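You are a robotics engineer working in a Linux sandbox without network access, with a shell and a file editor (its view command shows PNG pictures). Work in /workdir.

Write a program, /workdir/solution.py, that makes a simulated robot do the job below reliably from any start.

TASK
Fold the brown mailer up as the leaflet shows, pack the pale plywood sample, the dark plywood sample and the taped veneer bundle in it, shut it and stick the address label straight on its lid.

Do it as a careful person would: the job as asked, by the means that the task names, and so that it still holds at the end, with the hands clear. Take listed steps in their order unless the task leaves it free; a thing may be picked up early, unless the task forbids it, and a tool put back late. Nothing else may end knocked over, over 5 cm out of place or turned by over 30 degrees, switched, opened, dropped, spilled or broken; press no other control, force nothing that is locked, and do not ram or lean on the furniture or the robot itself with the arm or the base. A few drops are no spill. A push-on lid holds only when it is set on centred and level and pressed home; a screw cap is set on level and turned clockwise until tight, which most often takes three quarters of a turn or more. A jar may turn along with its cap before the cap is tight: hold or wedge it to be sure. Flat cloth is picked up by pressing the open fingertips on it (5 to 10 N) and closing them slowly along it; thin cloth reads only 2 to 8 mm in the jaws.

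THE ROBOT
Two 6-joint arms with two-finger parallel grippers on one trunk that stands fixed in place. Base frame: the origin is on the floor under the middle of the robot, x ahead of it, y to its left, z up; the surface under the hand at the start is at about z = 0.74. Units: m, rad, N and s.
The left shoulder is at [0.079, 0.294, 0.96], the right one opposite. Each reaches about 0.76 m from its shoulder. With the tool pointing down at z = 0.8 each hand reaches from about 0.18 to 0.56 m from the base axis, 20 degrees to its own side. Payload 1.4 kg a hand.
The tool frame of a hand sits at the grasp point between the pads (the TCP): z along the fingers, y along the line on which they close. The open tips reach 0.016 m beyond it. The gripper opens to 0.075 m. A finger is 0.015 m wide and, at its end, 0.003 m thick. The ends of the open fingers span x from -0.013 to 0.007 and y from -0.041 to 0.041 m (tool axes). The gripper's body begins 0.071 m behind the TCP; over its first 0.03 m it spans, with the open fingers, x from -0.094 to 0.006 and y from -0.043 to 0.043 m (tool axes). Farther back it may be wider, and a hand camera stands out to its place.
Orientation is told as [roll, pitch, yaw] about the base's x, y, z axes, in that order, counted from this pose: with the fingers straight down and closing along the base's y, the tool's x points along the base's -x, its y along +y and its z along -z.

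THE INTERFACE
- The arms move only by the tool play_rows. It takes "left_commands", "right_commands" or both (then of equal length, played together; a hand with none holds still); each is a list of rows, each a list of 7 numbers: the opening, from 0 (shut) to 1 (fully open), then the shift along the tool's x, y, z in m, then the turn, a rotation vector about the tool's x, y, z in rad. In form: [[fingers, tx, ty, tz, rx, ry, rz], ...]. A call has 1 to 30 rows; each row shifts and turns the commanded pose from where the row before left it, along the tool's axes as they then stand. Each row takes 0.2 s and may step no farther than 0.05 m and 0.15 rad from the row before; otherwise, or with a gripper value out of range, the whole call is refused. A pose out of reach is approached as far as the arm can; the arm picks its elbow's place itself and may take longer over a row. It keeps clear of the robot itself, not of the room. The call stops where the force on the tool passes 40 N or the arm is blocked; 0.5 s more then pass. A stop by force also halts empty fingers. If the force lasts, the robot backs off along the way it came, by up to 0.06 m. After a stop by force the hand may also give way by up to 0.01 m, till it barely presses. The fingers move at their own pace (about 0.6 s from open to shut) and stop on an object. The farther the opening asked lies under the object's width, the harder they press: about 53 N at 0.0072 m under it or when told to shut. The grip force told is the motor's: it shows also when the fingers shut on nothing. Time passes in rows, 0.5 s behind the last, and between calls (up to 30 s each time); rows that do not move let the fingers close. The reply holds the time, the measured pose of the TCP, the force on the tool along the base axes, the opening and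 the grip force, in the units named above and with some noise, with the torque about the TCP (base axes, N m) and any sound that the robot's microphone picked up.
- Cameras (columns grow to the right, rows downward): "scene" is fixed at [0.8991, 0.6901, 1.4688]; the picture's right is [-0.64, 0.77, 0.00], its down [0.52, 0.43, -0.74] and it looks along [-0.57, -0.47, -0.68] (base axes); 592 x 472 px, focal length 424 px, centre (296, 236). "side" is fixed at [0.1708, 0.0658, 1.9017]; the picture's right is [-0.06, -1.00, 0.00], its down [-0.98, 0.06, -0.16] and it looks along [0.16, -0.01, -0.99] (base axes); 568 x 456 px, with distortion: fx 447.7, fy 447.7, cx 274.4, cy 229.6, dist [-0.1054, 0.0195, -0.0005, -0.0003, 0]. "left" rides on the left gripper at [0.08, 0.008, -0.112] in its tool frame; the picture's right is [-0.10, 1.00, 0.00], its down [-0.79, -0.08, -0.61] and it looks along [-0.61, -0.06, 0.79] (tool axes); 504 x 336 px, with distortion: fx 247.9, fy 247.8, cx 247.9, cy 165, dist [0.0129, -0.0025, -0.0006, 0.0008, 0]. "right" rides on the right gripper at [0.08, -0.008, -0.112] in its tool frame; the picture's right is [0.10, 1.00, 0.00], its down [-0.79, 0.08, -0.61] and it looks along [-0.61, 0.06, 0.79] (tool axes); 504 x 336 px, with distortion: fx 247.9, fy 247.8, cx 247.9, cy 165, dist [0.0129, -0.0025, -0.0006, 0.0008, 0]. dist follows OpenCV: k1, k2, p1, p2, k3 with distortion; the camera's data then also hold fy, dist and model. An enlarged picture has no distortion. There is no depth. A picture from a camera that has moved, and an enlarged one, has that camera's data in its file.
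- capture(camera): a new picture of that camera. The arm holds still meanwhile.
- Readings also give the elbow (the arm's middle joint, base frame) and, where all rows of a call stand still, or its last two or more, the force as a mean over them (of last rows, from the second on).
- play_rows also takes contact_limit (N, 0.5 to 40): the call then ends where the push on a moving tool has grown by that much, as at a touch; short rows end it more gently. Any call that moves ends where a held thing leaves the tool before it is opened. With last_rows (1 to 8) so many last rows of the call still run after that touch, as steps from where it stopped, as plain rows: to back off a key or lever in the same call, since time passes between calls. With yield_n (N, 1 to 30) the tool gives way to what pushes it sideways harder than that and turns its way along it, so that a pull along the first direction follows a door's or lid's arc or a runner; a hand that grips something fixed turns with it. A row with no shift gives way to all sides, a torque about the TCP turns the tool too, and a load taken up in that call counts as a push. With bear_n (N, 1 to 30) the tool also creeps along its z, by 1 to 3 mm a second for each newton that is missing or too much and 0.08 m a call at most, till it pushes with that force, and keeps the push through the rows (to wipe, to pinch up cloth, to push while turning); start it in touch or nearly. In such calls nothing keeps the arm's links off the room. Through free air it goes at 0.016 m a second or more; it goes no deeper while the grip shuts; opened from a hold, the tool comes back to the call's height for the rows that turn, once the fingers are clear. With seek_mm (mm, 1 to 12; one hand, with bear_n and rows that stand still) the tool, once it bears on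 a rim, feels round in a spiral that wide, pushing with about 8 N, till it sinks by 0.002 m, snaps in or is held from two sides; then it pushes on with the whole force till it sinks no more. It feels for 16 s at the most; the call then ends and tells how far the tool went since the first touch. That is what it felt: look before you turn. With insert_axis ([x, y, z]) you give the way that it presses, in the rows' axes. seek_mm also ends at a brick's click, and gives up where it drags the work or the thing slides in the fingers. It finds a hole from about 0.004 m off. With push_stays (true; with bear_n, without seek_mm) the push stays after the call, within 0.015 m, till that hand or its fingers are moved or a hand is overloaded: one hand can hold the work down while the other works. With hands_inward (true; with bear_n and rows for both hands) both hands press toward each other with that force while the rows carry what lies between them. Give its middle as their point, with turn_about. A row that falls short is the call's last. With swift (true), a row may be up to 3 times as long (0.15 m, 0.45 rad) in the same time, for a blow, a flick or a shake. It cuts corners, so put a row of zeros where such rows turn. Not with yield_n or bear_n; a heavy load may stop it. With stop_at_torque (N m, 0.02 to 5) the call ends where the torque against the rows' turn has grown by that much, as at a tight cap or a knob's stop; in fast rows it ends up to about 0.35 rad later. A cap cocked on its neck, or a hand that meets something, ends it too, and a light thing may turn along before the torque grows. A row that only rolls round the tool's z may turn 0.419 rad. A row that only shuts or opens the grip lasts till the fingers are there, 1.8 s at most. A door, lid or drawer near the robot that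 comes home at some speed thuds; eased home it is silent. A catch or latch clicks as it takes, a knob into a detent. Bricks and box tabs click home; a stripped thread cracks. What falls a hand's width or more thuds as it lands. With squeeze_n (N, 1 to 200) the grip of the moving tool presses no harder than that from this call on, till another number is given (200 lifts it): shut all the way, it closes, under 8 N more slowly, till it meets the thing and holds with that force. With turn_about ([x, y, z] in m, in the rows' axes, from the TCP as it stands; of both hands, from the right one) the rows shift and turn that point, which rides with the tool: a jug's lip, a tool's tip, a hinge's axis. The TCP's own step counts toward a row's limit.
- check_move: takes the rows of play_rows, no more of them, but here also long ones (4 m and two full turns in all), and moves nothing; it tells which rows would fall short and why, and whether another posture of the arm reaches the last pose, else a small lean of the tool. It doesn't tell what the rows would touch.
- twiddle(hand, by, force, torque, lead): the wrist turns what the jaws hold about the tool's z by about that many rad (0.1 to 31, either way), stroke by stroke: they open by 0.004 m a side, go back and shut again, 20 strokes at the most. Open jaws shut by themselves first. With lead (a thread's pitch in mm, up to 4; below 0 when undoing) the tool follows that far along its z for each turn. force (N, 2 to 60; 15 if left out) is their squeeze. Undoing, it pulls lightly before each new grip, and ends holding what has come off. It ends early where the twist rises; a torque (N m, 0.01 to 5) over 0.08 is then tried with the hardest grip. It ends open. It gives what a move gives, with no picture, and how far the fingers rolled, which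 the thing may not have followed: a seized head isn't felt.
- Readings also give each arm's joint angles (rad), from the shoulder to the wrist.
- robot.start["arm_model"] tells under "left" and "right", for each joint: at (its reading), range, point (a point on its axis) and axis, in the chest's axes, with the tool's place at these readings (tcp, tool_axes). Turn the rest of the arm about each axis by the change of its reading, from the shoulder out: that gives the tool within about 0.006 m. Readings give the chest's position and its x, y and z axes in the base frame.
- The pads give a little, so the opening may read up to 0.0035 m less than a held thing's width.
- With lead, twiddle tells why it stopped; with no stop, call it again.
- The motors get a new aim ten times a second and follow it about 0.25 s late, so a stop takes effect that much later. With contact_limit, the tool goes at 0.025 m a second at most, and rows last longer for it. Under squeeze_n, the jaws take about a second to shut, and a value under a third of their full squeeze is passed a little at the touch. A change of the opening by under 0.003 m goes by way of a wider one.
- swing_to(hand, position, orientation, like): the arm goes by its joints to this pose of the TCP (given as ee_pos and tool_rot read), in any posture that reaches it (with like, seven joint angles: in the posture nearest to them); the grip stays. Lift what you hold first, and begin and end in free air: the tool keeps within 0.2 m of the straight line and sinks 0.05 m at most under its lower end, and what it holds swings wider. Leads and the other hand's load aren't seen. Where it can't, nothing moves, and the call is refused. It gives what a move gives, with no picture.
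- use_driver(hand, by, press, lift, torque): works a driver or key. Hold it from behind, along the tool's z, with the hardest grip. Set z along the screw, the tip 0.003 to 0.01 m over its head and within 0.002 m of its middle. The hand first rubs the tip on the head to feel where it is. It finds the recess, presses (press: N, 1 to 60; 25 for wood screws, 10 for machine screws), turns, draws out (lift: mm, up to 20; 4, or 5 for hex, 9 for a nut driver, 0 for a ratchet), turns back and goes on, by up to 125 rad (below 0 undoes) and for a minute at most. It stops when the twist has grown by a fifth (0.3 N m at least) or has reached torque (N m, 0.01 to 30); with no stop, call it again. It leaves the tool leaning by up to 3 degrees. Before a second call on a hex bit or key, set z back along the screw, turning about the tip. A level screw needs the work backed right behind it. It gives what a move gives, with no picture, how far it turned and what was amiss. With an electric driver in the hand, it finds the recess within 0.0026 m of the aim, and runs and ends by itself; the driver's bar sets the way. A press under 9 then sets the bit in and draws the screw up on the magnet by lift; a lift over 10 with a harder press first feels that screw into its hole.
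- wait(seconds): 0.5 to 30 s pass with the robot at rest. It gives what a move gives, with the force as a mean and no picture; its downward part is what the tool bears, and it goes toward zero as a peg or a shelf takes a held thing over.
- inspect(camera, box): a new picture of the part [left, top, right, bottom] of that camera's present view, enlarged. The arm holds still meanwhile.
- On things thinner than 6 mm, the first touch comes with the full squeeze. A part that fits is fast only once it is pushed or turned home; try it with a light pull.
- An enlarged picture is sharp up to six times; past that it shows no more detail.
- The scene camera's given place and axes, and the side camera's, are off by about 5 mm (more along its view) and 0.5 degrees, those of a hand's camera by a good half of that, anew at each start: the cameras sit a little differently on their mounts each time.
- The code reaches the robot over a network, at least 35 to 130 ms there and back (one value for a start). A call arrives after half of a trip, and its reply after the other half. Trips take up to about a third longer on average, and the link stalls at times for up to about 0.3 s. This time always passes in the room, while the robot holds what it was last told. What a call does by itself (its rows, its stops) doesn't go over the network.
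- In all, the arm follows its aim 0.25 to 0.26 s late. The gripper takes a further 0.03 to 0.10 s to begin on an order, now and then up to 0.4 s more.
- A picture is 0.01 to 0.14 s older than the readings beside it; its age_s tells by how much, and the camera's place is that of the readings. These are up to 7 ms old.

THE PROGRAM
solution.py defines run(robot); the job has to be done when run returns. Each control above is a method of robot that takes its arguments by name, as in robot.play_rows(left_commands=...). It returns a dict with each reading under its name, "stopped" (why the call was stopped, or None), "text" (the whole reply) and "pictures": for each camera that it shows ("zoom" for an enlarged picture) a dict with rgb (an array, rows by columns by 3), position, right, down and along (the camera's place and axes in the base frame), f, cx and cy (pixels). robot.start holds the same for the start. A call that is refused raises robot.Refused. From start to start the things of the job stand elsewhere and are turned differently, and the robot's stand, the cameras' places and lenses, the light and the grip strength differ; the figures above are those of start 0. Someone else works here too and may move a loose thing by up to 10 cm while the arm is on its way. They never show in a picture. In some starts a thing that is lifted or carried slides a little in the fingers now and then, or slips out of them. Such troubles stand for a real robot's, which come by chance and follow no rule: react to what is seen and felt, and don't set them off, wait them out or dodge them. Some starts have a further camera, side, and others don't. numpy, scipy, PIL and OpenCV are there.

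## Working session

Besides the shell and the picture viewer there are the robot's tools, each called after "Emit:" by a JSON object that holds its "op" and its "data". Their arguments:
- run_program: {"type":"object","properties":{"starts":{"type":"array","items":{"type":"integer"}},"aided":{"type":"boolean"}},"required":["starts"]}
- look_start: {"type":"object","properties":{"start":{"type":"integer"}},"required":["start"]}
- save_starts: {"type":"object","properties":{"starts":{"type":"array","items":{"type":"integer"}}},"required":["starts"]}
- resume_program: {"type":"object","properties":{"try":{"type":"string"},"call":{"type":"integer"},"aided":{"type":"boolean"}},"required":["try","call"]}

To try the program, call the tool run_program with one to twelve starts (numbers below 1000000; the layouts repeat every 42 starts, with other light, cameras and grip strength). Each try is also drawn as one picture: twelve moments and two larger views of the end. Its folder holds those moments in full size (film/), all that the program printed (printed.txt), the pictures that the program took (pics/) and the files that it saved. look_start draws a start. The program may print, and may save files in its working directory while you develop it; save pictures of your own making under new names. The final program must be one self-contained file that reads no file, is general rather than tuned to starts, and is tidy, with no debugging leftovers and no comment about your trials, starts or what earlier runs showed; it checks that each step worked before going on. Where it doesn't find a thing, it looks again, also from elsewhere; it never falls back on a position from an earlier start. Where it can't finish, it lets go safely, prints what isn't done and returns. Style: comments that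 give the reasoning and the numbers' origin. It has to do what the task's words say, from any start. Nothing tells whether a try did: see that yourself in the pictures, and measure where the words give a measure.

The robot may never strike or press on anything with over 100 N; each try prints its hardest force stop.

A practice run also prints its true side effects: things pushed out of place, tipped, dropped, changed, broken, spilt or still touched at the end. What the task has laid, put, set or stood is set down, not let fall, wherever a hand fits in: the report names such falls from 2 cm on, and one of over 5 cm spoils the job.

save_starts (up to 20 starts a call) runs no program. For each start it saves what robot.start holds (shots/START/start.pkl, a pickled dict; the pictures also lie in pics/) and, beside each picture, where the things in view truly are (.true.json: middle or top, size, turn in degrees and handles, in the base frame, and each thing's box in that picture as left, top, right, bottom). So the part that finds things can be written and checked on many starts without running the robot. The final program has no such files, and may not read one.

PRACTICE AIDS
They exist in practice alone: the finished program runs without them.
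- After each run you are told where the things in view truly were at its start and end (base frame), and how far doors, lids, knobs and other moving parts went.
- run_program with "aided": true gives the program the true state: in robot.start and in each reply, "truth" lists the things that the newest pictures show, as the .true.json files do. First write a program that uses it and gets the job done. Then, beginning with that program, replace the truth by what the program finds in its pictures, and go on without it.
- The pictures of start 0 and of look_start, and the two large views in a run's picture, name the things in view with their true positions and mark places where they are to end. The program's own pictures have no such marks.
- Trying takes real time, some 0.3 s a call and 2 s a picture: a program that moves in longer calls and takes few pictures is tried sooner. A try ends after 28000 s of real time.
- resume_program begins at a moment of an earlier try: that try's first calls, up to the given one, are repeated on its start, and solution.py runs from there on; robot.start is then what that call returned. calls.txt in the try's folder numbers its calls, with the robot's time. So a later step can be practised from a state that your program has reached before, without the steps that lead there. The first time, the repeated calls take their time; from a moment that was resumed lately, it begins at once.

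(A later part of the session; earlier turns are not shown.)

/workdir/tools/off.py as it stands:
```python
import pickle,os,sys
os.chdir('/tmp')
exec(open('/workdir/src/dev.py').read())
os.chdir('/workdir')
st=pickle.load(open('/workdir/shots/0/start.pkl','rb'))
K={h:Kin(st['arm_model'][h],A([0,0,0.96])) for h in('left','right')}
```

```bash
cd /workdir; cat src/lib.py src/geo.py
```

```text
import numpy as np, cv2, time, copy, pickle, os, re
from scipy.spatial.transform import Rotation as Rot
np.set_printoptions(precision=1,suppress=True,linewidth=200)
A=np.array; rad=np.radians; deg=np.degrees; norm=np.linalg.norm
START=int((os.path.basename(os.getcwd())+'start0').split('start')[1]); VAR=START//42
LOG=open('log.txt','w'); REC=open('rec.pkl','wb')
def log(*a): print(*a,file=LOG,flush=True)
def unit(v): v=A(v,float); return v/norm(v)
def expm(v): return cv2.Rodrigues(A(v,float))[0]
def logm(R): return Rot.from_matrix(R).as_rotvec()
def rot(ax,d): return expm(unit(ax)*rad(d))
def frame(z,x):
    z=unit(z); x=unit(A(x,float)-z*(z@A(x,float))); return np.stack([x,np.cross(z,x),z],1)
def dirv(tilt,az): return A([np.sin(rad(tilt))*np.cos(rad(az)),np.sin(rad(tilt))*np.sin(rad(az)),-np.cos(rad(tilt))])
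def aim(tilt,az,roll=0):
    """tool pointing toward az, tilt from straight down; roll 0 has the camera underneath/behind, +90 on the left of the pointing way"""
    return frame(dirv(tilt,az),dirv(tilt-90,az))@rot(Z,roll)
X,Y,Z=np.eye(3)
TIP=A([2.,0,15]); KJ=A([80,80,80,10,10,10.]); DEAD=rad([.24,.68,.42,.3,.4,.4]); TABLE=740.; GIVE=A([.001,.001,.0008,.006,.006,.006])
LIM=A([[-2.583,3.019],[-1.536,2.059],[.035,3.054],[-1.536,1.536],[.035,3.107],[-2.059,2.059]])
LEFT,RIGHT=-1,1; NAME={LEFT:'left',RIGHT:'right'}
L1,L2,L3,KINK,WRIST=264.,252.3,73.5,.2405,A([44.,0,167.])
class Short(Exception): pass
class Stopped(Short): pass
def fk(h,q):
    """place and axes of the tool, and a point on each joint's axis and that axis, for joint angles q[...,6]"""
    q1,q2,q3,q4,q5,q6=np.moveaxis(q[...,None],-2,0); sin,cos=np.sin,np.cos
    er=X*cos(h*q1)+Y*sin(h*q1); et=Y*cos(h*q1)-X*sin(h*q1); d=lambda a:er*sin(a)+Z*cos(a); ph=q2+q3+q4
    p0=A([60,-300*h,960.])+0*er; p1=p0+20*er; p2=p1+L1*d(q2); p3=p2+L2*d(q2+q3-KINK); w=p3+L3*d(ph)
    x=d(ph+np.pi/2); y=et*sin(q5)-h*d(ph)*cos(q5); z=h*et*cos(q5)+d(ph)*sin(q5)
    R=np.stack([x*cos(q6)+h*y*sin(q6),y*cos(q6)-h*x*sin(q6),z],-1)
    return w+R@WRIST,R,np.stack([p0,p1,p2,p3,w,w],-2),np.stack([h*Z+0*er,et,et,et,h*x,h*z],-2)
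def ik(h,p,R):
    """joint angles for poses p[...,3], R[...,3,3] and the least distance to a joint's end (below 0: out of reach)"""
    w=p-R@WRIST-[60,-300*h,960]; az=np.arctan2(w[...,1],w[...,0]); er=np.stack([np.cos(az),np.sin(az),0*az],-1); et=np.cross(Z,er)
    dot=lambda a,b:(a*b).sum(-1); x,z=R[...,0],R[...,2]
    be=np.arcsin(np.clip(dot(z,et),-1,1)); ph=np.arctan2(dot(z,er),z[...,2])%(2*np.pi)
    n=-er*np.cos(ph)[...,None]+Z*np.sin(ph)[...,None]; ro=np.arctan2(dot(x,np.cross(n,z)),-dot(x,n))
    r=dot(w,er)-20-L3*np.sin(ph); u=w[...,2]-L3*np.cos(ph); c=(r*r+u*u-L1*L1-L2*L2)/(2*L1*L2); e=np.arccos(np.clip(c,-1,1))
    q2=np.arctan2(r,u)-np.arctan2(L2*np.sin(e),L1+L2*np.cos(e)); q=np.stack([h*az,q2,e+KINK,ph-q2-e-KINK,np.pi/2-h*be,h*ro],-1)
    return q,np.minimum(np.minimum(q-LIM[:,0],LIM[:,1]-q).min(-1),2*(.97-c))
class G:
    """goal of a hand: tool point pt at p with axes R (box frame), opening g in mm, pressing with F"""
    def __init__(s,p,R,g=0,F=(0,0,0),pt=TIP): s.p=A(p,float); s.R=R; s.g=g; s.F=A(F,float); s.pt=A(pt,float)
    def but(s,**k):
        d=dict(p=s.p,R=s.R,g=s.g,F=s.F,pt=s.pt); d.update(k); return G(**d)
    def by(s,*d,**k): return s.but(p=s.p+A(d),**k)
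    def side(s,h):
        if h==RIGHT: return s
        m=A([-1,1,1]); t=A([1,-1,1]); return G(s.p*m,m[:,None]*s.R*t,s.g,s.F*m,s.pt*t)
def mount(h): return frame([-.609,h*.0597,.791],[h*.0975,.9952,0]),A([80,-8.*h,-111.6])
def weight(O,W,hand):
    """torque of the arm's own weight about each joint, N m"""
    c=A([O[0],(O[1]+O[2])/2,(O[2]+O[3])/2,O[4],O[4],hand]); m=A([0,1.2,1,.5,0,.9])*.00981
    M=np.cumsum(m[::-1])[::-1]; lever=np.cumsum((c*m[:,None])[::-1],0)[::-1]-O*M[:,None]
    return lever[:,0]*W[:,1]-lever[:,1]*W[:,0]
# spread of the hidden errors: joint zeros, joint give per N m, joint play, link lengths, base tilt, base shift, camera turn, camera shift
SPREAD=np.r_[rad([2,1.5,1.5,2.5,1.5,4]),0,.001,.001,.005,.005,0,rad([.06]*6),[2]*5,rad([.5,.5]),12,12,4,rad([.25]*3),3,3,3]
USUAL=np.r_[[0]*6,0,.0009,.0005,.005,.005,0,rad([-.13,-.04,-.01,0,-.07,-.04]),[0]*16]
def true_pose(h,q,play,cal):
    p,R,O,W=fk(h,q); p,R,O,W=fk(h,q+cal[:6]+cal[6:12]*weight(O,W,p+R@[-44,0,-90.])+cal[12:18]*play/DEAD)
    d=O[1:5]-O[:4]; p=p+cal[18:22]@(d/norm(d,axis=1)[:,None])+cal[22]*W[1]; Q=expm([cal[23],cal[24],0])
    return O[0]+Q@(p-O[0])+cal[25:28],Q@R
def true_camera(h,q,play,cal):
    p,R=true_pose(h,q,play,cal); Rm,pm=mount(h); return R@expm(cal[28:31])@Rm,p+R@(pm+cal[31:34])
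class Arm:
    def __init__(s,h,start): s.h=h; s.cal=USUAL.copy(); s.doubt=np.eye(len(USUAL)); s.read(start); s.g=s.opening; s.rest(); s.astray=False
    def pose(s,q): return true_pose(s.h,q,s.play,s.cal)
    def solve(s,p,R,q):
        """joint readings that truly put the tool at p, R; q is a posture near by"""
        for _ in range(2):
            pt,Rt=s.pose(q); pn,Rn,_,_=fk(s.h,q); q,m=ik(s.h,p+pn-pt,R@Rt.T@Rn)
        return q,m
    def read(s,l):
        n=NAME[s.h]; s.qm=np.delete(A(l[n+'_joint angles']),2); s.opening=l[n+'_opening']*1000; s.force=A(l[n+'_force']); s.grip=l[n+'_grasp_force']
    def rest(s): s.q=s.qm.copy(); s.qc=s.qm.copy(); s.F=np.zeros(3); s.play=np.zeros(6); s.bend=np.zeros(6); s.trim=np.zeros(6); s.pt=TIP
    def state(s): return {k:getattr(s,k) for k in('q','qc','F','play','bend','trim','pt','g','cal')}
class Rig:
    def __init__(s,robot):
        s.r=robot; s.last=robot.start; s.arm={h:Arm(h,robot.start) for h in NAME}; s.th={}; s.ang={}; s.held={}; s.nz=0; s.clicks=0
        s.cams=dict(robot.start['pictures'])
        if CMD:
            for h in NAME: s.arm[h].__dict__.update(CMD[h])
            s.th,s.ang=CMD['th'],CMD['ang']; s.set(*CMD['box'])
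        s.truth()
    def truth(s):
        for t in s.last.get('truth',[]):
            s.th[t['name']]=t
            if 'now' in t: s.ang[''.join(w[0] for w in t['name'].split()[2:])]=t['now']
    def box(s):
        m=s.th['brown mailer']; s.set(m['centre'][0]*1000,m['centre'][1]*1000,m['yaw']); s.blocks={}; s.things={}
        for n,t in s.th.items():
            c=A(t['centre'])*1000 if 'centre' in t else 0
            if n=='address label':
                s.things['label']=(*c[:2],t['yaw']); s.feeder=getattr(s,'feeder',None) or Block([*(c+38*rot(Z,t['yaw'])@Y)[:2],777],t['yaw'],[72,71,44]); s.blocks['feeder']=s.feeder; s.blocks['label']=Block(c,t['yaw'],[45,57,10])
            elif 'sample' in n or 'bundle' in n: k=n.split()[0]; s.things[k]=(*c[:2],t['yaw']); s.blocks[k]=Block(c,t['yaw'],A(t['size'])*500)
    def set(s,x,y,yaw): s.c=A([x,y,TABLE]); s.yaw=yaw; s.M=rot(Z,yaw)
    def into(s,g,pose):
        """a goal given in the frame of a thing at this pose, in the mailer's frame"""
        M=s.M.T@rot(Z,pose[2]); return g.but(p=s.M.T@([*pose[:2],TABLE]-s.c)+M@g.p,R=M@g.R,F=M@g.F)
    def world(s,x,y,yaw): return (*(s.c+s.M@[x,y,0])[:2],s.yaw+yaw)
    def at(s,h,pt=TIP):
        p,R=s.arm[h].pose(s.arm[h].qm-s.arm[h].bend); return s.M.T@(p+R@pt-s.c)
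    def axes(s,h): return s.M.T@s.arm[h].pose(s.arm[h].qm-s.arm[h].bend)[1]
    def goal(s,h,pt=TIP):
        a=s.arm[h]; p,R=a.pose(a.q); return G(s.M.T@(p+R@pt-s.c),s.M.T@R,a.g,s.M.T@a.F,pt)
    def need(s,h):
        """the further force that would bring the tool point to its goal"""
        a=s.arm[h]; p,R,O,W=fk(h,a.q); J=np.cross(W,p+R@a.pt-O); C=J.T@(J/KJ[:,None])/1000+1.5*np.eye(3)
        return s.M.T@np.linalg.solve(C,s.M@(s.goal(h,a.pt).p-s.at(h,a.pt)))
    def go(s,T,v=40,tag='',hold=0,w=0.12,rows=1,tries=1,**k):
        T={h:(g if isinstance(g,list) else [g]) for h,g in T.items()}
        seq={h:[] for h in T}; cur={h:s.arm[h].state() for h in T}
        for i in range(max(map(len,T.values()))):
            n=rows; leg={}
            for h,gs in T.items():
                g=gs[min(i,len(gs)-1)]; c=cur[h]; p,R=s.arm[h].pose(c['q']); p=p+R@g.pt
                dp=s.c+s.M@g.p-p; dr=logm(R.T@s.M@g.R); dF=s.M@g.F-c['F']; leg[h]=(g,p,R,dp,dr,dF,c['F'],c['g'],c['pt'])
                n=max(n,int(np.ceil(max(norm(dp)/v,norm(dr)/w,norm(dF)/5)-1e-3)))
            for h,(g,p,R,dp,dr,dF,F0,g0,pt0) in leg.items():
                for j in range(1,n+1):
                    u=j/n; c=cur[h]; Q=R@expm(dr*u); P=p+dp*u; q,m=s.arm[h].solve(P-Q@g.pt,Q,c['q'])
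                    if m<-.03: raise Short(f'{tag} {h} ik {deg(m):.0f} leg {i} {deg(q).round()}')
                    pn,Rn,O,W=fk(h,q); F=F0+dF*u; play=np.clip(c['play']+2*(q-c['q']),-DEAD,DEAD)
                    J=np.cross(W,pn+Rn@(pt0+(g.pt-pt0)*u)-O); tau=J@F/1000; tau*=min(1,92/(norm(tau*(1/KJ+GIVE)@J)+1e-6))
                    qc=np.clip(q+play+c['trim']+tau*(1/KJ+GIVE),LIM[:,0]+.01,LIM[:,1]-.01)
                    cur[h]=dict(q=q,bend=tau*GIVE,trim=c['trim'],qc=qc,F=F,play=play,pt=g.pt,g=g0+(g.g-g0)*u); seq[h].append(cur[h])
        for h in seq: seq[h]+=[seq[h][-1]]*hold
        others={h:s.goal(h,a.pt) for h,a in s.arm.items() if h not in T and a.F.any()}
        try: s.play(seq,tag,**k)
        except Stopped:
            tries+=.75*('left the tool' in s.last['text'])
            if tries<1: raise
            if others: s.go(others,tries=.9)
            left={h:g[int(np.argmin([norm(e.p-s.at(h,e.pt)) for e in g])):] for h,g in T.items()}; s.go(left,v=v*.7,tag=tag,hold=hold,w=w,tries=tries-1,**k)
    def exact(s,h,g,within=1.2,**k):
        """goes to a goal in free air and takes out what the joints' friction leaves"""
        s.go({h:g},**k); a=s.arm[h]
        for _ in range(4):
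            if max(norm(s.at(h,pt)-s.goal(h,pt).p) for pt in(TIP+Y*a.g/2,TIP-Y*a.g/2))<within: break
            e=np.clip(a.q-a.qm,-.02,.02); s.play({h:[dict(a.state(),trim=a.trim+e,qc=a.qc+e)]},'')
    def grip(s,h,g,hold=1,**k):
        a=s.arm[h]; s.go({h:s.goal(h,a.pt).but(g=g)},hold=hold,**k)
    def joints(s,Q,g=None,tag=''):
        seq={}
        for h,way in Q.items():
            a=s.arm[h]; q0,play=a.q,a.play; seq[h]=[]
            for q in np.atleast_2d(way):
                play=np.clip(play+2*(q-q0),-DEAD,DEAD); n=int(np.ceil(np.abs(q-q0).max()/.1))
                seq[h]+=[dict(q=v,qc=v+play,F=np.zeros(3),play=play,bend=np.zeros(6),trim=np.zeros(6),pt=TIP,g=a.g if g is None else g) for v in np.linspace(q0,q,n+1)[1:]]; q0=q
        n=max(map(len,seq.values()))
        if n: s.play({h:v+v[-1:]*(n-len(v)) for h,v in seq.items() if v},tag)
    def anchor(s,h):
        """rows are relative; after one that fell short, a swing to the present pose makes the commanded pose known again"""
        a=s.arm[h]; p,R,_,_=fk(h,a.qc); before=a.qm-a.qc
        try: s.last={**s.last,**s.r.swing_to(hand=NAME[h],position=list(p/1000),orientation=list(Rot.from_matrix(R@np.diag([-1,1,-1])).as_euler('xyz')),like=list(np.insert(a.qc,2,0)))}
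        except s.r.Refused as e: a.astray=True; return log('anchor refused',e)
        a.read(s.last); a.astray=False; log('anchor',s.last['t'],deg(before),deg(a.qm-a.qc),s.last['stopped'] or '')
    def balls(s,h): a=s.arm[h]; return balls(h,a.q+a.cal[:6],a.g)+a.cal[25:28].astype(np.float32)
    def play(s,seq,tag,**k):
        T=seq; h=list(T)[0]
        steps=[]; first=prev={h:s.arm[h].state() for h in T}
        for i in range(len(seq[h])):
            ends={h:(fk(h,prev[h]['qc']),fk(h,seq[h][i]['qc'])) for h in T}
            n=int(np.ceil(max(max(norm(b[0]-a[0])/48,norm(logm(a[1].T@b[1]))/.145,1e-3) for a,b in ends.values())))
            for j in range(1,n+1): steps.append({h:dict(seq[h][i],qc=prev[h]['qc']+(seq[h][i]['qc']-prev[h]['qc'])*j/n) for h in T})
            prev={h:seq[h][i] for h in T}
        for i in range(0,len(steps),30):
            kw={NAME[h]+'_commands':[] for h in T}
            for st in steps[i:i+30]:
                for h,c in st.items():
                    a=s.arm[h]; p,R,_,_=fk(h,a.qc); p1,R1,_,_=fk(h,c['qc']); a.__dict__.update(c)
                    kw[NAME[h]+'_commands'].append([float(np.clip(c['g']/75,0,1)),*(R.T@(p1-p)/1000),*logm(R.T@R1)])
            s.last=s.r.play_rows(**kw,**k); s.truth()
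            for a in s.arm.values(): a.read(s.last)
            extra=[l for l in s.last['text'].split('\n') if len(l)>100 or not l.startswith(('t:','left_','right_','chest','left joints','right joints','stops so far'))]
            if extra: log('   !!',' | '.join(extra)[:400])
            reset=any('commanded pose is now' in l for l in extra)
            text=s.last['text']; s.clicks+='click' in text
            if reset:
                for h in s.arm: s.arm[h].rest(); s.anchor(h)
                s.last['text']=text
            pickle.dump((tag,{**{h:a.state() for h,a in s.arm.items()},'th':s.th,'ang':s.ang,'box':(*s.c[:2],s.yaw)},{a:b for a,b in s.last.items() if a!='pictures'}),REC); REC.flush()
            if reset: s.show(tag,T); log('   q',deg(s.arm[h].qm).round()); raise Stopped('stopped')
            short=re.findall(r'(left|right) hand out of reach.*?row (\d+).*?short by ([\d.]+) m',s.last['text'])
            if short:
                k=i+min(int(row) for _,row,_ in short)-1
                for h in T:
                    a=s.arm[h]; a.__dict__.update(steps[k]); before=steps[k-1][h] if k else first[h]; lack=max([float(m)*1000 for n,_,m in short if n==NAME[h]],default=0)
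                    a.qc=a.qc+(before['qc']-a.qc)*min(1,lack/(norm(fk(h,a.qc)[0]-fk(h,before['qc'])[0])+1e-6)); a.astray=a.astray or lack>0
                s.show(tag,T)
                if not all(norm(s.arm[h].F)>3 for h in T): raise Short('short')
                return
        if tag: s.show(tag,T)
    def follow(s,h,goals,cap=5,tags=None,**k):
        dF=np.zeros(3)
        for i,g in enumerate(goals):
            s.go({h:g.but(F=g.F+dF)},tag=f'{tags}{i}' if tags else '',**k); dF=dF+.7*s.need(h); dF*=min(1,cap/norm(dF))
    def show(s,tag='',T=(LEFT,RIGHT)):
        o=f"{tag} {s.last['t']}"; f=lambda v:' '.join(f'{x:.0f}' for x in v)
        for h in T:
            a=s.arm[h]; t=s.at(h,a.pt)
            o+=f" {NAME[h][0].upper()}[{f(t)}] d[{f(t-s.goal(h,a.pt).p)}] F[{f(s.M.T@a.force)}]"+(f" o{a.opening:.0f}" if a.opening>.5 else '')
        if 'brown mailer' in s.th:
            m=s.th['brown mailer']; t=f" box[{f(s.M.T@(A(m['centre'])*1000-s.c))}]{m['yaw']-s.yaw:.0f}/{m['tilt']}".replace('-0','0')
            if t!=getattr(s,'bt',''): o+=t
            s.bt=t
        old=getattr(s,'shown',{}); log(o.replace('-0','0'),' '.join(f'{k}={v:.0f}' for k,v in sorted(s.ang.items()) if abs(v-old.get(k,0))>1.9))
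        s.shown={k:(v if abs(v-old.get(k,0))>1.9 else old.get(k,0)) for k,v in s.ang.items()}
    def zoom(s,cam,p=(0,0,30),w=400):
        if cam not in s.cams or cam in NAME.values(): s.cams.update(s.r.capture(camera=cam)['pictures'])
        s.nz+=1
        c=s.cams[cam]; d=(s.c+s.M@A(p,float))/1000-c['position']; z=d@c['along']; u=A([c['cx'],c['cy']])+c['f']*A([d@c['right'],d@c['down']])/z
        h=w/1000*c['f']/z/2; H,Wd=c['rgb'].shape[:2]
        s.last={**s.last,**s.r.inspect(camera=cam,box=[max(0,int(u[0]-h)),max(0,int(u[1]-h*.8)),min(Wd,int(u[0]+h)),min(H,int(u[1]+h*.8))])}; s.truth()
# ---- blank model (mm, box frame; origin on the table under the middle of the base) ----
def _mirror(half): return half+[(-x,y) for x,y in half[::-1]]
def _arc(cx,cy,r,a,b,n=4): return [(cx+r*np.cos(t),cy+r*np.sin(t)) for t in rad(np.linspace(a,b,n))]
PANELS={
 'base':(None,None,None,_mirror([(103.3,-61.5),(103.3,61.5)])),
 'fw':('base',(0,-61.5),(0,-1),_mirror([(0,-114.6),(7.8,-117.8),(11,-125.6),(101.2,-125.6),(101.2,-61.5)])[:-1]),
 'bw':('base',(0,61.5),(0,1),_mirror([(101.2,61.5),(101.2,124.3)])),
 'l':('bw',(0,124.3),(0,1),_mirror([(93.4,124.3),(93.4,244.2)])),
 'tf':('l',(0,244.2),(0,1),_mirror([(88.2,244.2)]+_arc(65.2,280.2,23,0,90))),
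}
for _n,_s in (('r',1),('l',-1)):
    _m=lambda P,t=1:[(_s*x,t*y) for x,y in P]
    _ear=[(100,66),(154.6,66),(158.6,70),(158.6,107.6),(133.4,121.2),(100,123.6)]
    PANELS[_n+'fe']=('fw',(_s*100,0),(_s,0),_m(_ear,-1))
    PANELS[_n+'be']=('bw',(_s*100,0),(_s,0),_m(_ear))
    PANELS[_n+'ow']=('base',(_s*103.3,0),(_s,0),_m([(103.3,-63.2),(166.3,-63.2),(166.3,63.2),(103.3,63.2)]))
    PANELS[_n+'wt']=(_n+'ow',(_s*166.3,0),(_s,0),_m([(166.3,-59),(173.1,-59),(173.1,59),(166.3,59)]))
    PANELS[_n+'iw']=(_n+'wt',(_s*173.1,0),(_s,0),_m([(173.1,-58.8),(235.8,-56.2),(235.8,56.2),(173.1,58.8)]))
    PANELS[_n+'lw']=('l',(_s*92,0),(_s,0),_m([(92,238.8),(147,220),(147,178.8),(132.6,155.6),(120.6,140.8),(110.6,133.6),(100.6,129.6),(92,128.4)]))
def fold(ang):
    """rotation and shift that take each flat panel's points to where they are at these crease angles"""
    T={}
    for n,(par,at,out,_) in PANELS.items():
        if par is None: T[n]=(np.eye(3),np.zeros(3)); continue
        h=A([at[0],at[1],1.5]); R=rot([out[1],-out[0],0],ang.get(n,0)); Rp,tp=T[par]
        T[n]=(Rp@R,Rp@(h-R@h)+tp)
    return T
def on(ang,n,x,y,z=1.5): R,t=fold(ang)[n]; return R@A([x,y,z])+t
```

```bash
cd /workdir; cat src/plan.py; cat src/x11.py
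```

```text
# ---- room for the hands ----
def half_planes(poly):
    hull=cv2.convexHull(A(poly,np.float32))[:,0]; d=np.roll(hull,-1,0)-hull; n=d[:,::-1]*[1,-1]/norm(d,axis=1)[:,None]
    return n.astype(np.float32),(n*hull).sum(1).astype(np.float32)
SIDES={n:half_planes(p[3]) for n,p in PANELS.items()}
# a finger as balls: x, z, radius (half its thickness there)
FINGER=A([(x,z,r) for z,r,xs in((6,2,(5,-9)),(-4,2.7,(4,-7,-16)),(-14,3.7,(3,-10,-22)),(-27,6.3,(1,-14,-28)),(-41,9.5,(-2,-20,-36)),(-55,11.5,(-5,-28,-52,-76))) for x in xs])
BODY=A([(x,y,-76,14) for x in(-80,-56,-32,-8) for y in(-31,0,31)]+[(-44,0,z,32) for z in(-108,-140,-172)]+[(82,0,-114,22),(50,0,-121,12),(20,0,-125,12)],float)
FOREARM=np.linspace(0,1,6)[:,None]; MOTOR=A([[45],[68]])
RADIUS=np.r_[FINGER[:,2],FINGER[:,2],BODY[:,3],[34]*len(MOTOR),[38]*len(FOREARM)].astype(np.float32)
BEHIND=TIP[2]-np.r_[FINGER[:,1],FINGER[:,1],BODY[:,2],[-180]*len(MOTOR),[-250]*len(FOREARM)]
WANT=np.clip(.11*BEHIND,1,20).astype(np.float32)
BULK=BEHIND>50
def balls(h,q,opening):
    p,R,O,W=fk(h,q); f=np.vstack([np.c_[FINGER[:,0],s*(opening/2+FINGER[:,2]),FINGER[:,1]] for s in(1,-1)]+[BODY[:,:3]])
    return np.concatenate([p[...,None,:]+f@np.swapaxes(R,-1,-2),O[...,4:5,:]-h*MOTOR*W[...,4:5,:],O[...,2:3,:]+FOREARM*(O[...,3:4,:]-O[...,2:3,:])],-2).astype(np.float32)
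class Block:
    def __init__(s,centre,yaw,half): s.c=A(centre,np.float32); s.R=rot(Z,yaw).astype(np.float32); s.half=A(half,np.float32)
    def away(s,P): return norm(np.maximum(np.abs((P-s.c)@s.R)-s.half,0),axis=-1)
ROBOT=[Block([0,0,885],0,[165,420,55])]
def room(b,B,ang,touch=(),detail=False,metric=False):
    """the least clearance of each set of balls B, as a share of what is wanted; the finger ends may touch the panels in touch"""
    gaps={'table':B[...,2]-TABLE,'robot':np.where(BEHIND<200,ROBOT[0].away(B),999),**{n:k.away(B) for n,k in b.blocks.items()}}; P=B.reshape(-1,3).T
    for n,(R,t) in fold(ang).items():
        side,reach=SIDES[n]; W=b.M@R@np.c_[np.r_[side.T,[0*reach]],Z]; d=W.T.astype(np.float32)@P-((b.c+b.M@t)@W+[*reach,1.5]).astype(np.float32)[:,None]
        gaps[n]=(np.sqrt(np.maximum(d[:-1].max(0),0)**2+d[-1]**2)-1.5).reshape(B.shape[:-1])
    for n in touch: gaps[n][...,BEHIND<touch[n]]=999
    if metric: return np.minimum.reduce(list(gaps.values())).min(-1)
    if detail: return {n:(round(float(((g-RADIUS)/WANT).min()),1),int(BEHIND[((g-RADIUS)/WANT).argmin()])) for n,g in gaps.items() if ((g-RADIUS)/WANT).min()<1}
    return ((np.minimum.reduce(list(gaps.values()))-RADIUS)/WANT).min(-1)
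def apart(B,C):
    """the gap between each arm B[k] and the other arm C"""
    if not B.size: return np.zeros(B.shape[:-2])
    B=B[...,BULK,:]; C=C[BULK]; d=(B*B).sum(-1)[...,None]+(C*C).sum(-1)-2*B@C.T
    return (np.sqrt(np.maximum(d,0))-RADIUS[BULK,None]-RADIUS[BULK]).min((-1,-2))
def cramp(share): return np.where(share<.3,np.inf,4*np.maximum(1.3-share,0)**2)
def crowd(gap): return np.where(gap<25,np.inf,(np.maximum(70-gap,0)/25)**2)
def rate(b,h,p,R,opening,ang,touch=(),pt=TIP):
    """joint angles, balls and cost of poses with the tool point pt at p; the cost is infinite where the arm can't be"""
    R=b.M@R; q,m=ik(h,b.c+p@b.M.T-R@pt-b.arm[h].cal[25:28],R); qr=q-b.arm[h].cal[:6]; m=deg(np.minimum(np.minimum(qr-LIM[:,0],LIM[:,1]-qr).min(-1),m+.05))
    ok=m>4; B=np.zeros((len(q),len(RADIUS),3),np.float32); cost=np.full(len(q),np.inf)
    if ok.any(): B[ok]=balls(h,q[ok],opening)+b.arm[h].cal[25:28].astype(np.float32); cost[ok]=cramp(room(b,B[ok],ang,touch))+(np.maximum(18-m[ok],0)/10)**2
    return q,B,cost
POSES=A([aim(t,az,r) for t in range(0,85,12) for az in np.arange(0,360,360/max(1,round(30*np.sin(rad(t))))) for r in range(0,360,15)])
class Stage:
    """a place of the finger tips, the creases' angles at that moment, and how much of the fingers may touch which panels"""
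    def __init__(s,p,ang,touch=(),opening=0,like=None): s.p=A(p,float); s.ang=ang; s.touch=touch; s.opening=opening; s.like=like
    def place(s,R): return s.p+0*R[:,0],s.like(R) if s.like else np.zeros(len(R))
END=A([(x,y*r,z,r) for x,z,r in [(5,13.5,1.4),(-2,13.5,1.4),*FINGER[:14]] for y in(1,-1)],np.float32)
class Contact(Stage):
    """the shut fingers lie against the outer face of panel n at its point x, y, or gap short of it, with their tip or else their flank"""
    def __init__(s,n,x,y,ang,gap=0,also=(),most=13):
        s.R,t=fold(ang)[n]; s.at=A([x,y,0]); s.n=s.R[:,2]; s.gap=gap; s.most=most
        Stage.__init__(s,s.R@s.at+t,ang,{k:60 for k in(n,*also)})
    def off(s,R):
        L=(s.at+(END[:,:3]-TIP)@np.swapaxes(s.R.T@R,1,2)).astype(np.float32).reshape(-1,3); r=np.tile(END[:,3],len(R))
        over=np.any([(SIDES[k][0]@L[:,:2].T-SIDES[k][1][:,None]).max(0)<r for k in s.touch],0)
        return np.where(over,L[:,2]+r,0).reshape(len(R),-1).max(1,initial=0)
    def place(s,R): off=s.off(R); return s.p-(off+s.gap)[:,None]*s.n,np.where(off<s.most,(np.maximum(off-4,0)/(.3*s.most))**2,np.inf)
class Posed(Stage):
    """a stage of a few fixed ways of doing a step; goals has one goal for each way"""
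    def __init__(s,goals,ang,touch=(),like=0): s.goals=goals; s.p=goals[0].p; s.ang=ang; s.touch=touch; s.opening=goals[0].g; s.like=like
def choices(b,h,stages):
    """for each stage the goals that this hand can take, their balls and cost, and the cost of coming from each goal of the stage before"""
    out=[]; before=None
    for s in stages:
        if isinstance(s,Posed): R=A([g.R for g in s.goals]); p=A([g.p+g.R@(TIP-g.pt) for g in s.goals]); like=s.like+np.zeros(len(R))
        else: R=POSES[ik(h,b.c+b.M@s.p-b.M@POSES@TIP,b.M@POSES)[1]>0]; p,like=s.place(R) if len(R) else(R[:,0],A([]))
        k=np.flatnonzero(like<np.inf); q,B,c=rate(b,h,p[k],R[k],s.opening,s.ang,s.touch); c+=like[k]; keep=np.argsort(c)[:min(400,(c<np.inf).sum())]
        if not len(keep): log('   no pose',NAME[h],len(out)); return None
        k,q=k[keep],q[keep]; goals=[s.goals[i] if isinstance(s,Posed) else G(p[i],R[i],s.opening) for i in k]; step=None
        if before:
            turn=deg(np.arccos(np.clip((before[1].reshape(-1,9)@R[k].reshape(-1,9).T-1)/2,-1,1)))
            step=np.where(before[0][:,None]==k,0,np.inf) if isinstance(s,Posed) else np.where(turn<33,turn/30+(turn/25)**2,np.inf)
            swing=np.abs(before[2][:,None]-q[:,3:]).max(-1); step+=np.where(swing<1.2,(np.maximum(swing-.4,0)/.25)**2,np.inf)
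        out.append((goals,B[keep],c[keep],step)); before=k,R[k],q[:,3:]
    return out
def chain(options,other=None,held=99):
    """the cheapest way through the stages (Viterbi): its cost and the goal at each"""
    total=None; back=[]
    for i,(_,B,c,step) in enumerate(options):
        if step is not None: t=total[:,None]+step; back.append(t.argmin(0)); c=c+t.min(0)
        if other is not None and i<held: ok=c<np.inf; c=c.copy(); c[ok]+=crowd(apart(B[ok],other))
        total=c
    way=[total.argmin()]
    for j in back[::-1]: way.append(j[way[-1]])
    return total.min(),[o[0][i] for o,i in zip(options,way[::-1])]
SPOTS=A([(x,y,4.5) for x in(-66,-44,-22,0,22,44,66) for y in(-44,-22,0,22,33,44)])
LEAN=A([aim(t,az,r) for t in(0,14,26,36,46,52) for az in range(0,360,15) for r in(0,180) if t or not r]); LEANS={o:LEAN for o in(40,56,72)}
def holders(b,h,stages,near,most=40):
    """ways for a hand to press on the base through these stages, the better and unlike ones first"""
    found=[]; angs=list({str(s.ang):s.ang for s in stages}.values()); angs.sort(key=lambda a:-sum(a.values())); angs.append({n:a+20*(n[1:] in('fe','be') and a>45) for n,a in angs[0].items()}); tips=A([b.c+b.M@s.p for s in stages],np.float32)
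    for o,R in LEANS.items():
        p=np.repeat(SPOTS,len(R),0); R=np.tile(R,(len(SPOTS),1,1)); q,B,c=rate(b,h,p,R,o,angs[0],{'base':20}); worst=np.zeros(len(c))
        c+=near(p,o)+(1+R[:,2,2])*8; ok=np.flatnonzero(c<np.inf)
        c[ok]+=(np.maximum(110-(norm(B[ok][:,BULK,None]-tips,axis=-1).min(-1)-RADIUS[BULK]).min(-1),0)/25)**2; ok=ok[np.argsort(c[ok])[:500]]
        for ang in angs: worst[ok]=np.maximum(worst[ok],cramp(room(b,B[ok],ang,{'base':20})))
        found+=[(c[i]+2*worst[i],G(p[i],R[i],o),B[i]) for i in ok if worst[i]<np.inf]
    out=[]
    for f in sorted(found,key=lambda f:f[0]):
        if all(np.abs(f[2]-e[2])[BEHIND<200].max()>45 for e in out): out.append(f)
        if len(out)==most: break
    return out
class Handle:
    """a grip from above on the front wall or a back ear, by which that wall is set to the angles up. The ear may swivel in the jaws by slip"""
    def __init__(s,n,up,x,y,beta,cam,slip=0): s.n,s.up,s.x,s.y,s.beta,s.cam,s.slip=n,up,x,y,beta,cam,slip; s.wall='fw' if n=='fw' else 'bw'
    def __repr__(s): return f'{s.n}/{s.x}/{s.beta}/{s.cam}/{s.slip}'
    def goal(s,ang,o=0,back=0,F=(0,0,0),slip=0):
        k=-1 if s.n=='fw' else 1; R,t=fold(ang)[s.n]; Q=rot(R[:,2],s.beta-np.sign(s.x)*slip)@frame(-k*R[:,1],s.cam*R[:,0])
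        g=G(R@[s.x,k*s.y,1.5]+t-back*Q[:,2],Q,o,F); g.handle=s; return g
    def states(s,ang):
        """the creases' angles on the way up, and after the wall has been let back"""
        steps=int(abs(s.up[s.wall]-ang[s.wall])/18)+1
        return [bent(ang,**{k:ang[k]+(a-ang[k])*i/steps for k,a in s.up.items()}) for i in range(steps+1)]
    def eased(s,ang):
        """the angles through which the wall is let back to where it will rest"""
        top=bent(ang,**s.up)
        return [bent(top,fw=min(top['fw'],max(ang['fw'],87)))]*3 if s.n=='fw' else[top]+[bent(top,bw=max(ang['bw'],a)) for a in(72,54)]
    def path(s,ang,o=3):
        """pairs of goal and angles: above the grip, at it, up with the wall, and away again"""
        A0,*rest=s.states(ang); slip=lambda e:min(s.slip,max(0,90-e['bw']))
        return [(s.goal(A0,28,d,slip=slip(A0)),A0) for d in(55,0)]+[(s.goal(e,o,slip=slip(e)),e) for e in rest]+[(s.goal(e,28,55),e) for e in s.eased(ang)]
def handle_stages(ang,n,up):
    xs={'fw':(-62,-32,32,62),'rbe':(132,144),'lbe':(-132,-144)}[n]; slips=[0] if n=='fw' else range(0,int(min(76,91-ang['bw'])),15)
    y=82 if n!='fw' and ang['bw']<30 else 98; xs=xs[1:] if y<98 else xs
    ways=[Handle(n,up,x,y,beta,cam,slip) for x in xs for beta in range(-50,51,10) for cam in(1,-1) for slip in slips]
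    like=A([(w.beta/40)**2+abs(abs(w.x)-min(map(abs,xs)))/40+w.slip/25 for w in ways]); paths=[w.path(ang) for w in ways]
    return [Posed([p[i][0] for p in paths],e,{n:60},like/len(paths[0])) for i,(_,e) in enumerate(paths[0])]
def handles(b,h,stages,n,up,most=30):
    """ways for a hand to hold the mailer from above by its front wall or a back ear, through these stages"""
    own=handle_stages(b.ang,n,up); rated=[rate(b,h,A([g.p for g in s.goals]),A([g.R for g in s.goals]),s.opening,s.ang,s.touch) for s in own]
    B=rated[-4][1]; c=rated[-4][2].copy(); worst=np.max([r[2] for r in rated],0); ok=np.flatnonzero(worst<np.inf)
    if not len(ok): return []
    for ang in {str(s.ang):s.ang for s in stages}.values(): c[ok]=np.maximum(c[ok],cramp(room(b,B[ok],bent(ang,**up),{n:60})))
    c+=worst+own[0].like*len(own)
    return [(c[i],own[-4].goals[i],B[i]) for i in np.argsort(c)[:most] if c[i]<np.inf]
def by_front(angle): return 'fw',{'fw':angle}
def by_ear(n): return n,{'bw':90,n:88}
def team(b,stages,near,best=(np.inf,),held=99):
    """which hand works and in what poses, and how the other holds the base down"""
    for h in NAME:
        options=choices(b,h,stages)
        if not options: continue
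        alone=chain(options)[0]
        if alone>=best[0]: continue
        for c,g,B in holders(b,-h,stages[:held],near) if callable(near) else handles(b,-h,stages,*near):
            if c+alone>=best[0]: break
            total,Rs=chain(options,B,held)
            if c+total<best[0]: best=c+total,h,g,stages,Rs
    return best
def travel(b,h,g,opening=None,load=0):
    """takes a hand to a goal in free air: straight by the joints if that is clear, else by way of one or two other postures"""
    a=b.arm[h]; R=b.M@g.R if isinstance(g,G) else None; o=a.g if opening is None else opening; rng=np.random.default_rng(0)
    q1=g if R is None else a.solve(b.c+b.M@g.p-R@g.pt,R,ik(h,b.c+b.M@g.p-R@g.pt,R)[0])[0]; other=b.balls(-h)
    def free(Q):
        B=balls(h,Q+a.cal[:6],max(o,a.g))+a.cal[25:28].astype(np.float32); share=np.minimum(room(b,B,b.ang),apart(B,other)/45)
        if load:
            p,R,_,_=fk(h,Q+a.cal[:6]); L=(p+R@TIP+a.cal[25:28]).astype(np.float32)[...,None,:]+0*B; share=np.minimum(share,(room(b,L,b.ang,metric=True)-load)/10)
        return share
    ends=free(A([a.q,q1])); u=np.linspace(0,1,17)[1:-1,None,None]
    def clear(q0,q1,s0,s1):
        far=want*2.5*np.abs(q1-q0).max(-1); need=np.minimum(np.minimum(s0-.1+u[...,0]*far,s1-.1+(1-u[...,0])*far),want)
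        return (free(q0+u*(q1-q0))>=need).all(0)
    d=lambda p,q:norm(p-q,axis=-1); way=None
    for want in(1.6,1.1,.7):
        if clear(a.q[None],q1[None],*ends)[0]: way=[q1]; break
        V=np.clip(a.q+rng.random((500,1))*(q1-a.q)+rng.normal(0,1,(500,6))*rng.uniform(.1,.7,(500,1))-[0,.2,.2,0,0,0],LIM[:,0]+.1,LIM[:,1]-.1)
        V=V[free(V)>want][:160]; first=clear(a.q,V,ends[0],2); last=clear(V,q1,2,ends[1])
        pairs=sorted((d(a.q,V[i])+d(V[i],V[j])+d(V[j],q1)+.3*(i!=j),i,j) for i in np.flatnonzero(first) for j in np.flatnonzero(last))
        way=next(([V[i],V[j],q1] for _,i,j in pairs[:150] if i==j or clear(V[i][None],V[j][None],2,2)[0]),None)
        if way: break
    else: raise Short(f'no way {NAME[h]} {ends} {first.sum()} {last.sum()}')
    b.joints({h:way},o)
LK=open('looks.pkl','wb')
def retreat(b):
    for h in NAME:
        if norm(b.at(h)[:2])<260 and b.at(h)[2]<260:
            g=b.goal(h).but(p=b.at(h),F=0*Z); b.go({h:g.but(g=min(75,b.arm[h].opening+14*(b.arm[h].opening>1)))},squeeze_n=200); g=b.goal(h); b.go({h:g.but(p=g.p-70*g.R[:,2])},v=20)
    b.handle=None; park(b)
def look(b):
    cams=[c for c in('side','scene','left','right') if c in b.cams or c=='scene']; seen=set()
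    for c in cams: b.zoom(c,(0,10,70),560); seen|={t['name'] for t in b.last.get('truth',[])}
    b.box(); log('ANG',b.last['t'],{k:round(v) for k,v in b.ang.items() if abs(v)>2})
    pickle.dump(dict(t=b.last['t'],nz=b.nz,cams=cams,th=b.th,ang=b.ang,seen=seen,arm={h:dict(a.state(),qm=a.qm) for h,a in b.arm.items()}),LK); LK.flush()
def until(b,done,step,tries=3):
    for i in range(tries):
        if done and done(b.ang): return
        try: step(i); park(b); ok=True
        except Short as e: log('RETRY',e); retreat(b); ok=False
        look(b)
        if ok and not done: return
    if not(done and done(b.ang)): raise Short('gave up')
def first(b,options,*a,**k):
    for pushes in options:
        try: return push(b,pushes,near_hinge,*a,**k)
        except Short as e:
            if str(e)!='no plan': raise
    raise Short('no plan')
def clear_away(b):
    for n in('pale','dark','taped'):
        x,y,_=b.things[n]
        if abs(y)<400 and x<600 or abs(y)<300:
            spots=[A([u,v*np.sign(y),750]) for u in range(350,561,35) for v in range(450,581,32)]
            places=[((*p[:2],yaw),abs(p[0]-400)/100+abs(abs(p[1])-490)/100) for p in spots if all(k.away(p)>72 for m,k in b.blocks.items() if m!=n) for yaw in(0,60,120)]
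            transfer(b,n,sorted(places,key=lambda e:e[1])[:18]); park(b); b.zoom('scene',(0,0,0),1500); b.box()
def upheld(b): c=copy.copy(b); c.ang=bent(b.ang,fw=UPRIGHT); return c
def run(robot):
    b=Rig(robot); goals=(144,140,136)
    try:
        survey(b); park(b); look(b); clear_away(b); until(b,None,lambda i:haul(b,*places(b,A([440,10,-115]),[30,80,12])[0]))
        for n in('fw','bw'): until(b,lambda a:a[n]>14+8*(n=='bw'),lambda i:raise_by_ear(b,n,10))
        until(b,lambda a:a['bw']>60,lambda i:first(b,(back_pushes(b,g) for g in(130,126,121)),most=9,dwell=15))
        until(b,lambda a:a['fw']>66,lambda i:first(b,(front_pushes(b,g) for g in goals),most=9,dwell=10))
        until(b,None,lambda i:carry(b,*places(b,A([425,0,-90]),[30,60,10])[0]))
        for n in('rbe','rfe','lbe','lfe'): until(b,lambda a:a[n]>70,lambda i:push(b,ear_pushes(upheld(b),n,136),None,22,3,dwell=10))
        for n in'rl': until(b,lambda a:a[n+'ow']>15,lambda i:raise_flap(b,n))
        for n in'rl': until(b,lambda a:a[n+'ow']>85,lambda i:roll(b,n,(0,-12)[VAR%2],(35,60)[VAR%2]))
    except Short as e: log('FAIL',e); return look(b)
    def tuck(): until(b,lambda a:a['tf']>42,lambda i:twist(b,'tf',tuck_ways(),[[{'tf':g,'l':-8},{'l':0,'tf':.6*g-3}] for g in(95,88,80)],press=3))
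    def wing(n): until(b,lambda a:a[n]>65,lambda i:push(b,wing_pushes(b,n),None,16,4,dwell=12),2)
    for step in(lambda:until(b,None,lambda i:carry(b,410,0,-90)),lambda:wing('rlw'),lambda:wing('llw'),lambda:pack(b),tuck,lambda:until(b,None,lambda i:close(b),1),lambda:stick(b)):
        try: step()
        except Short as e: log('FAIL',e); retreat(b); look(b)
    park(b); pause(b,20); look(b)
```

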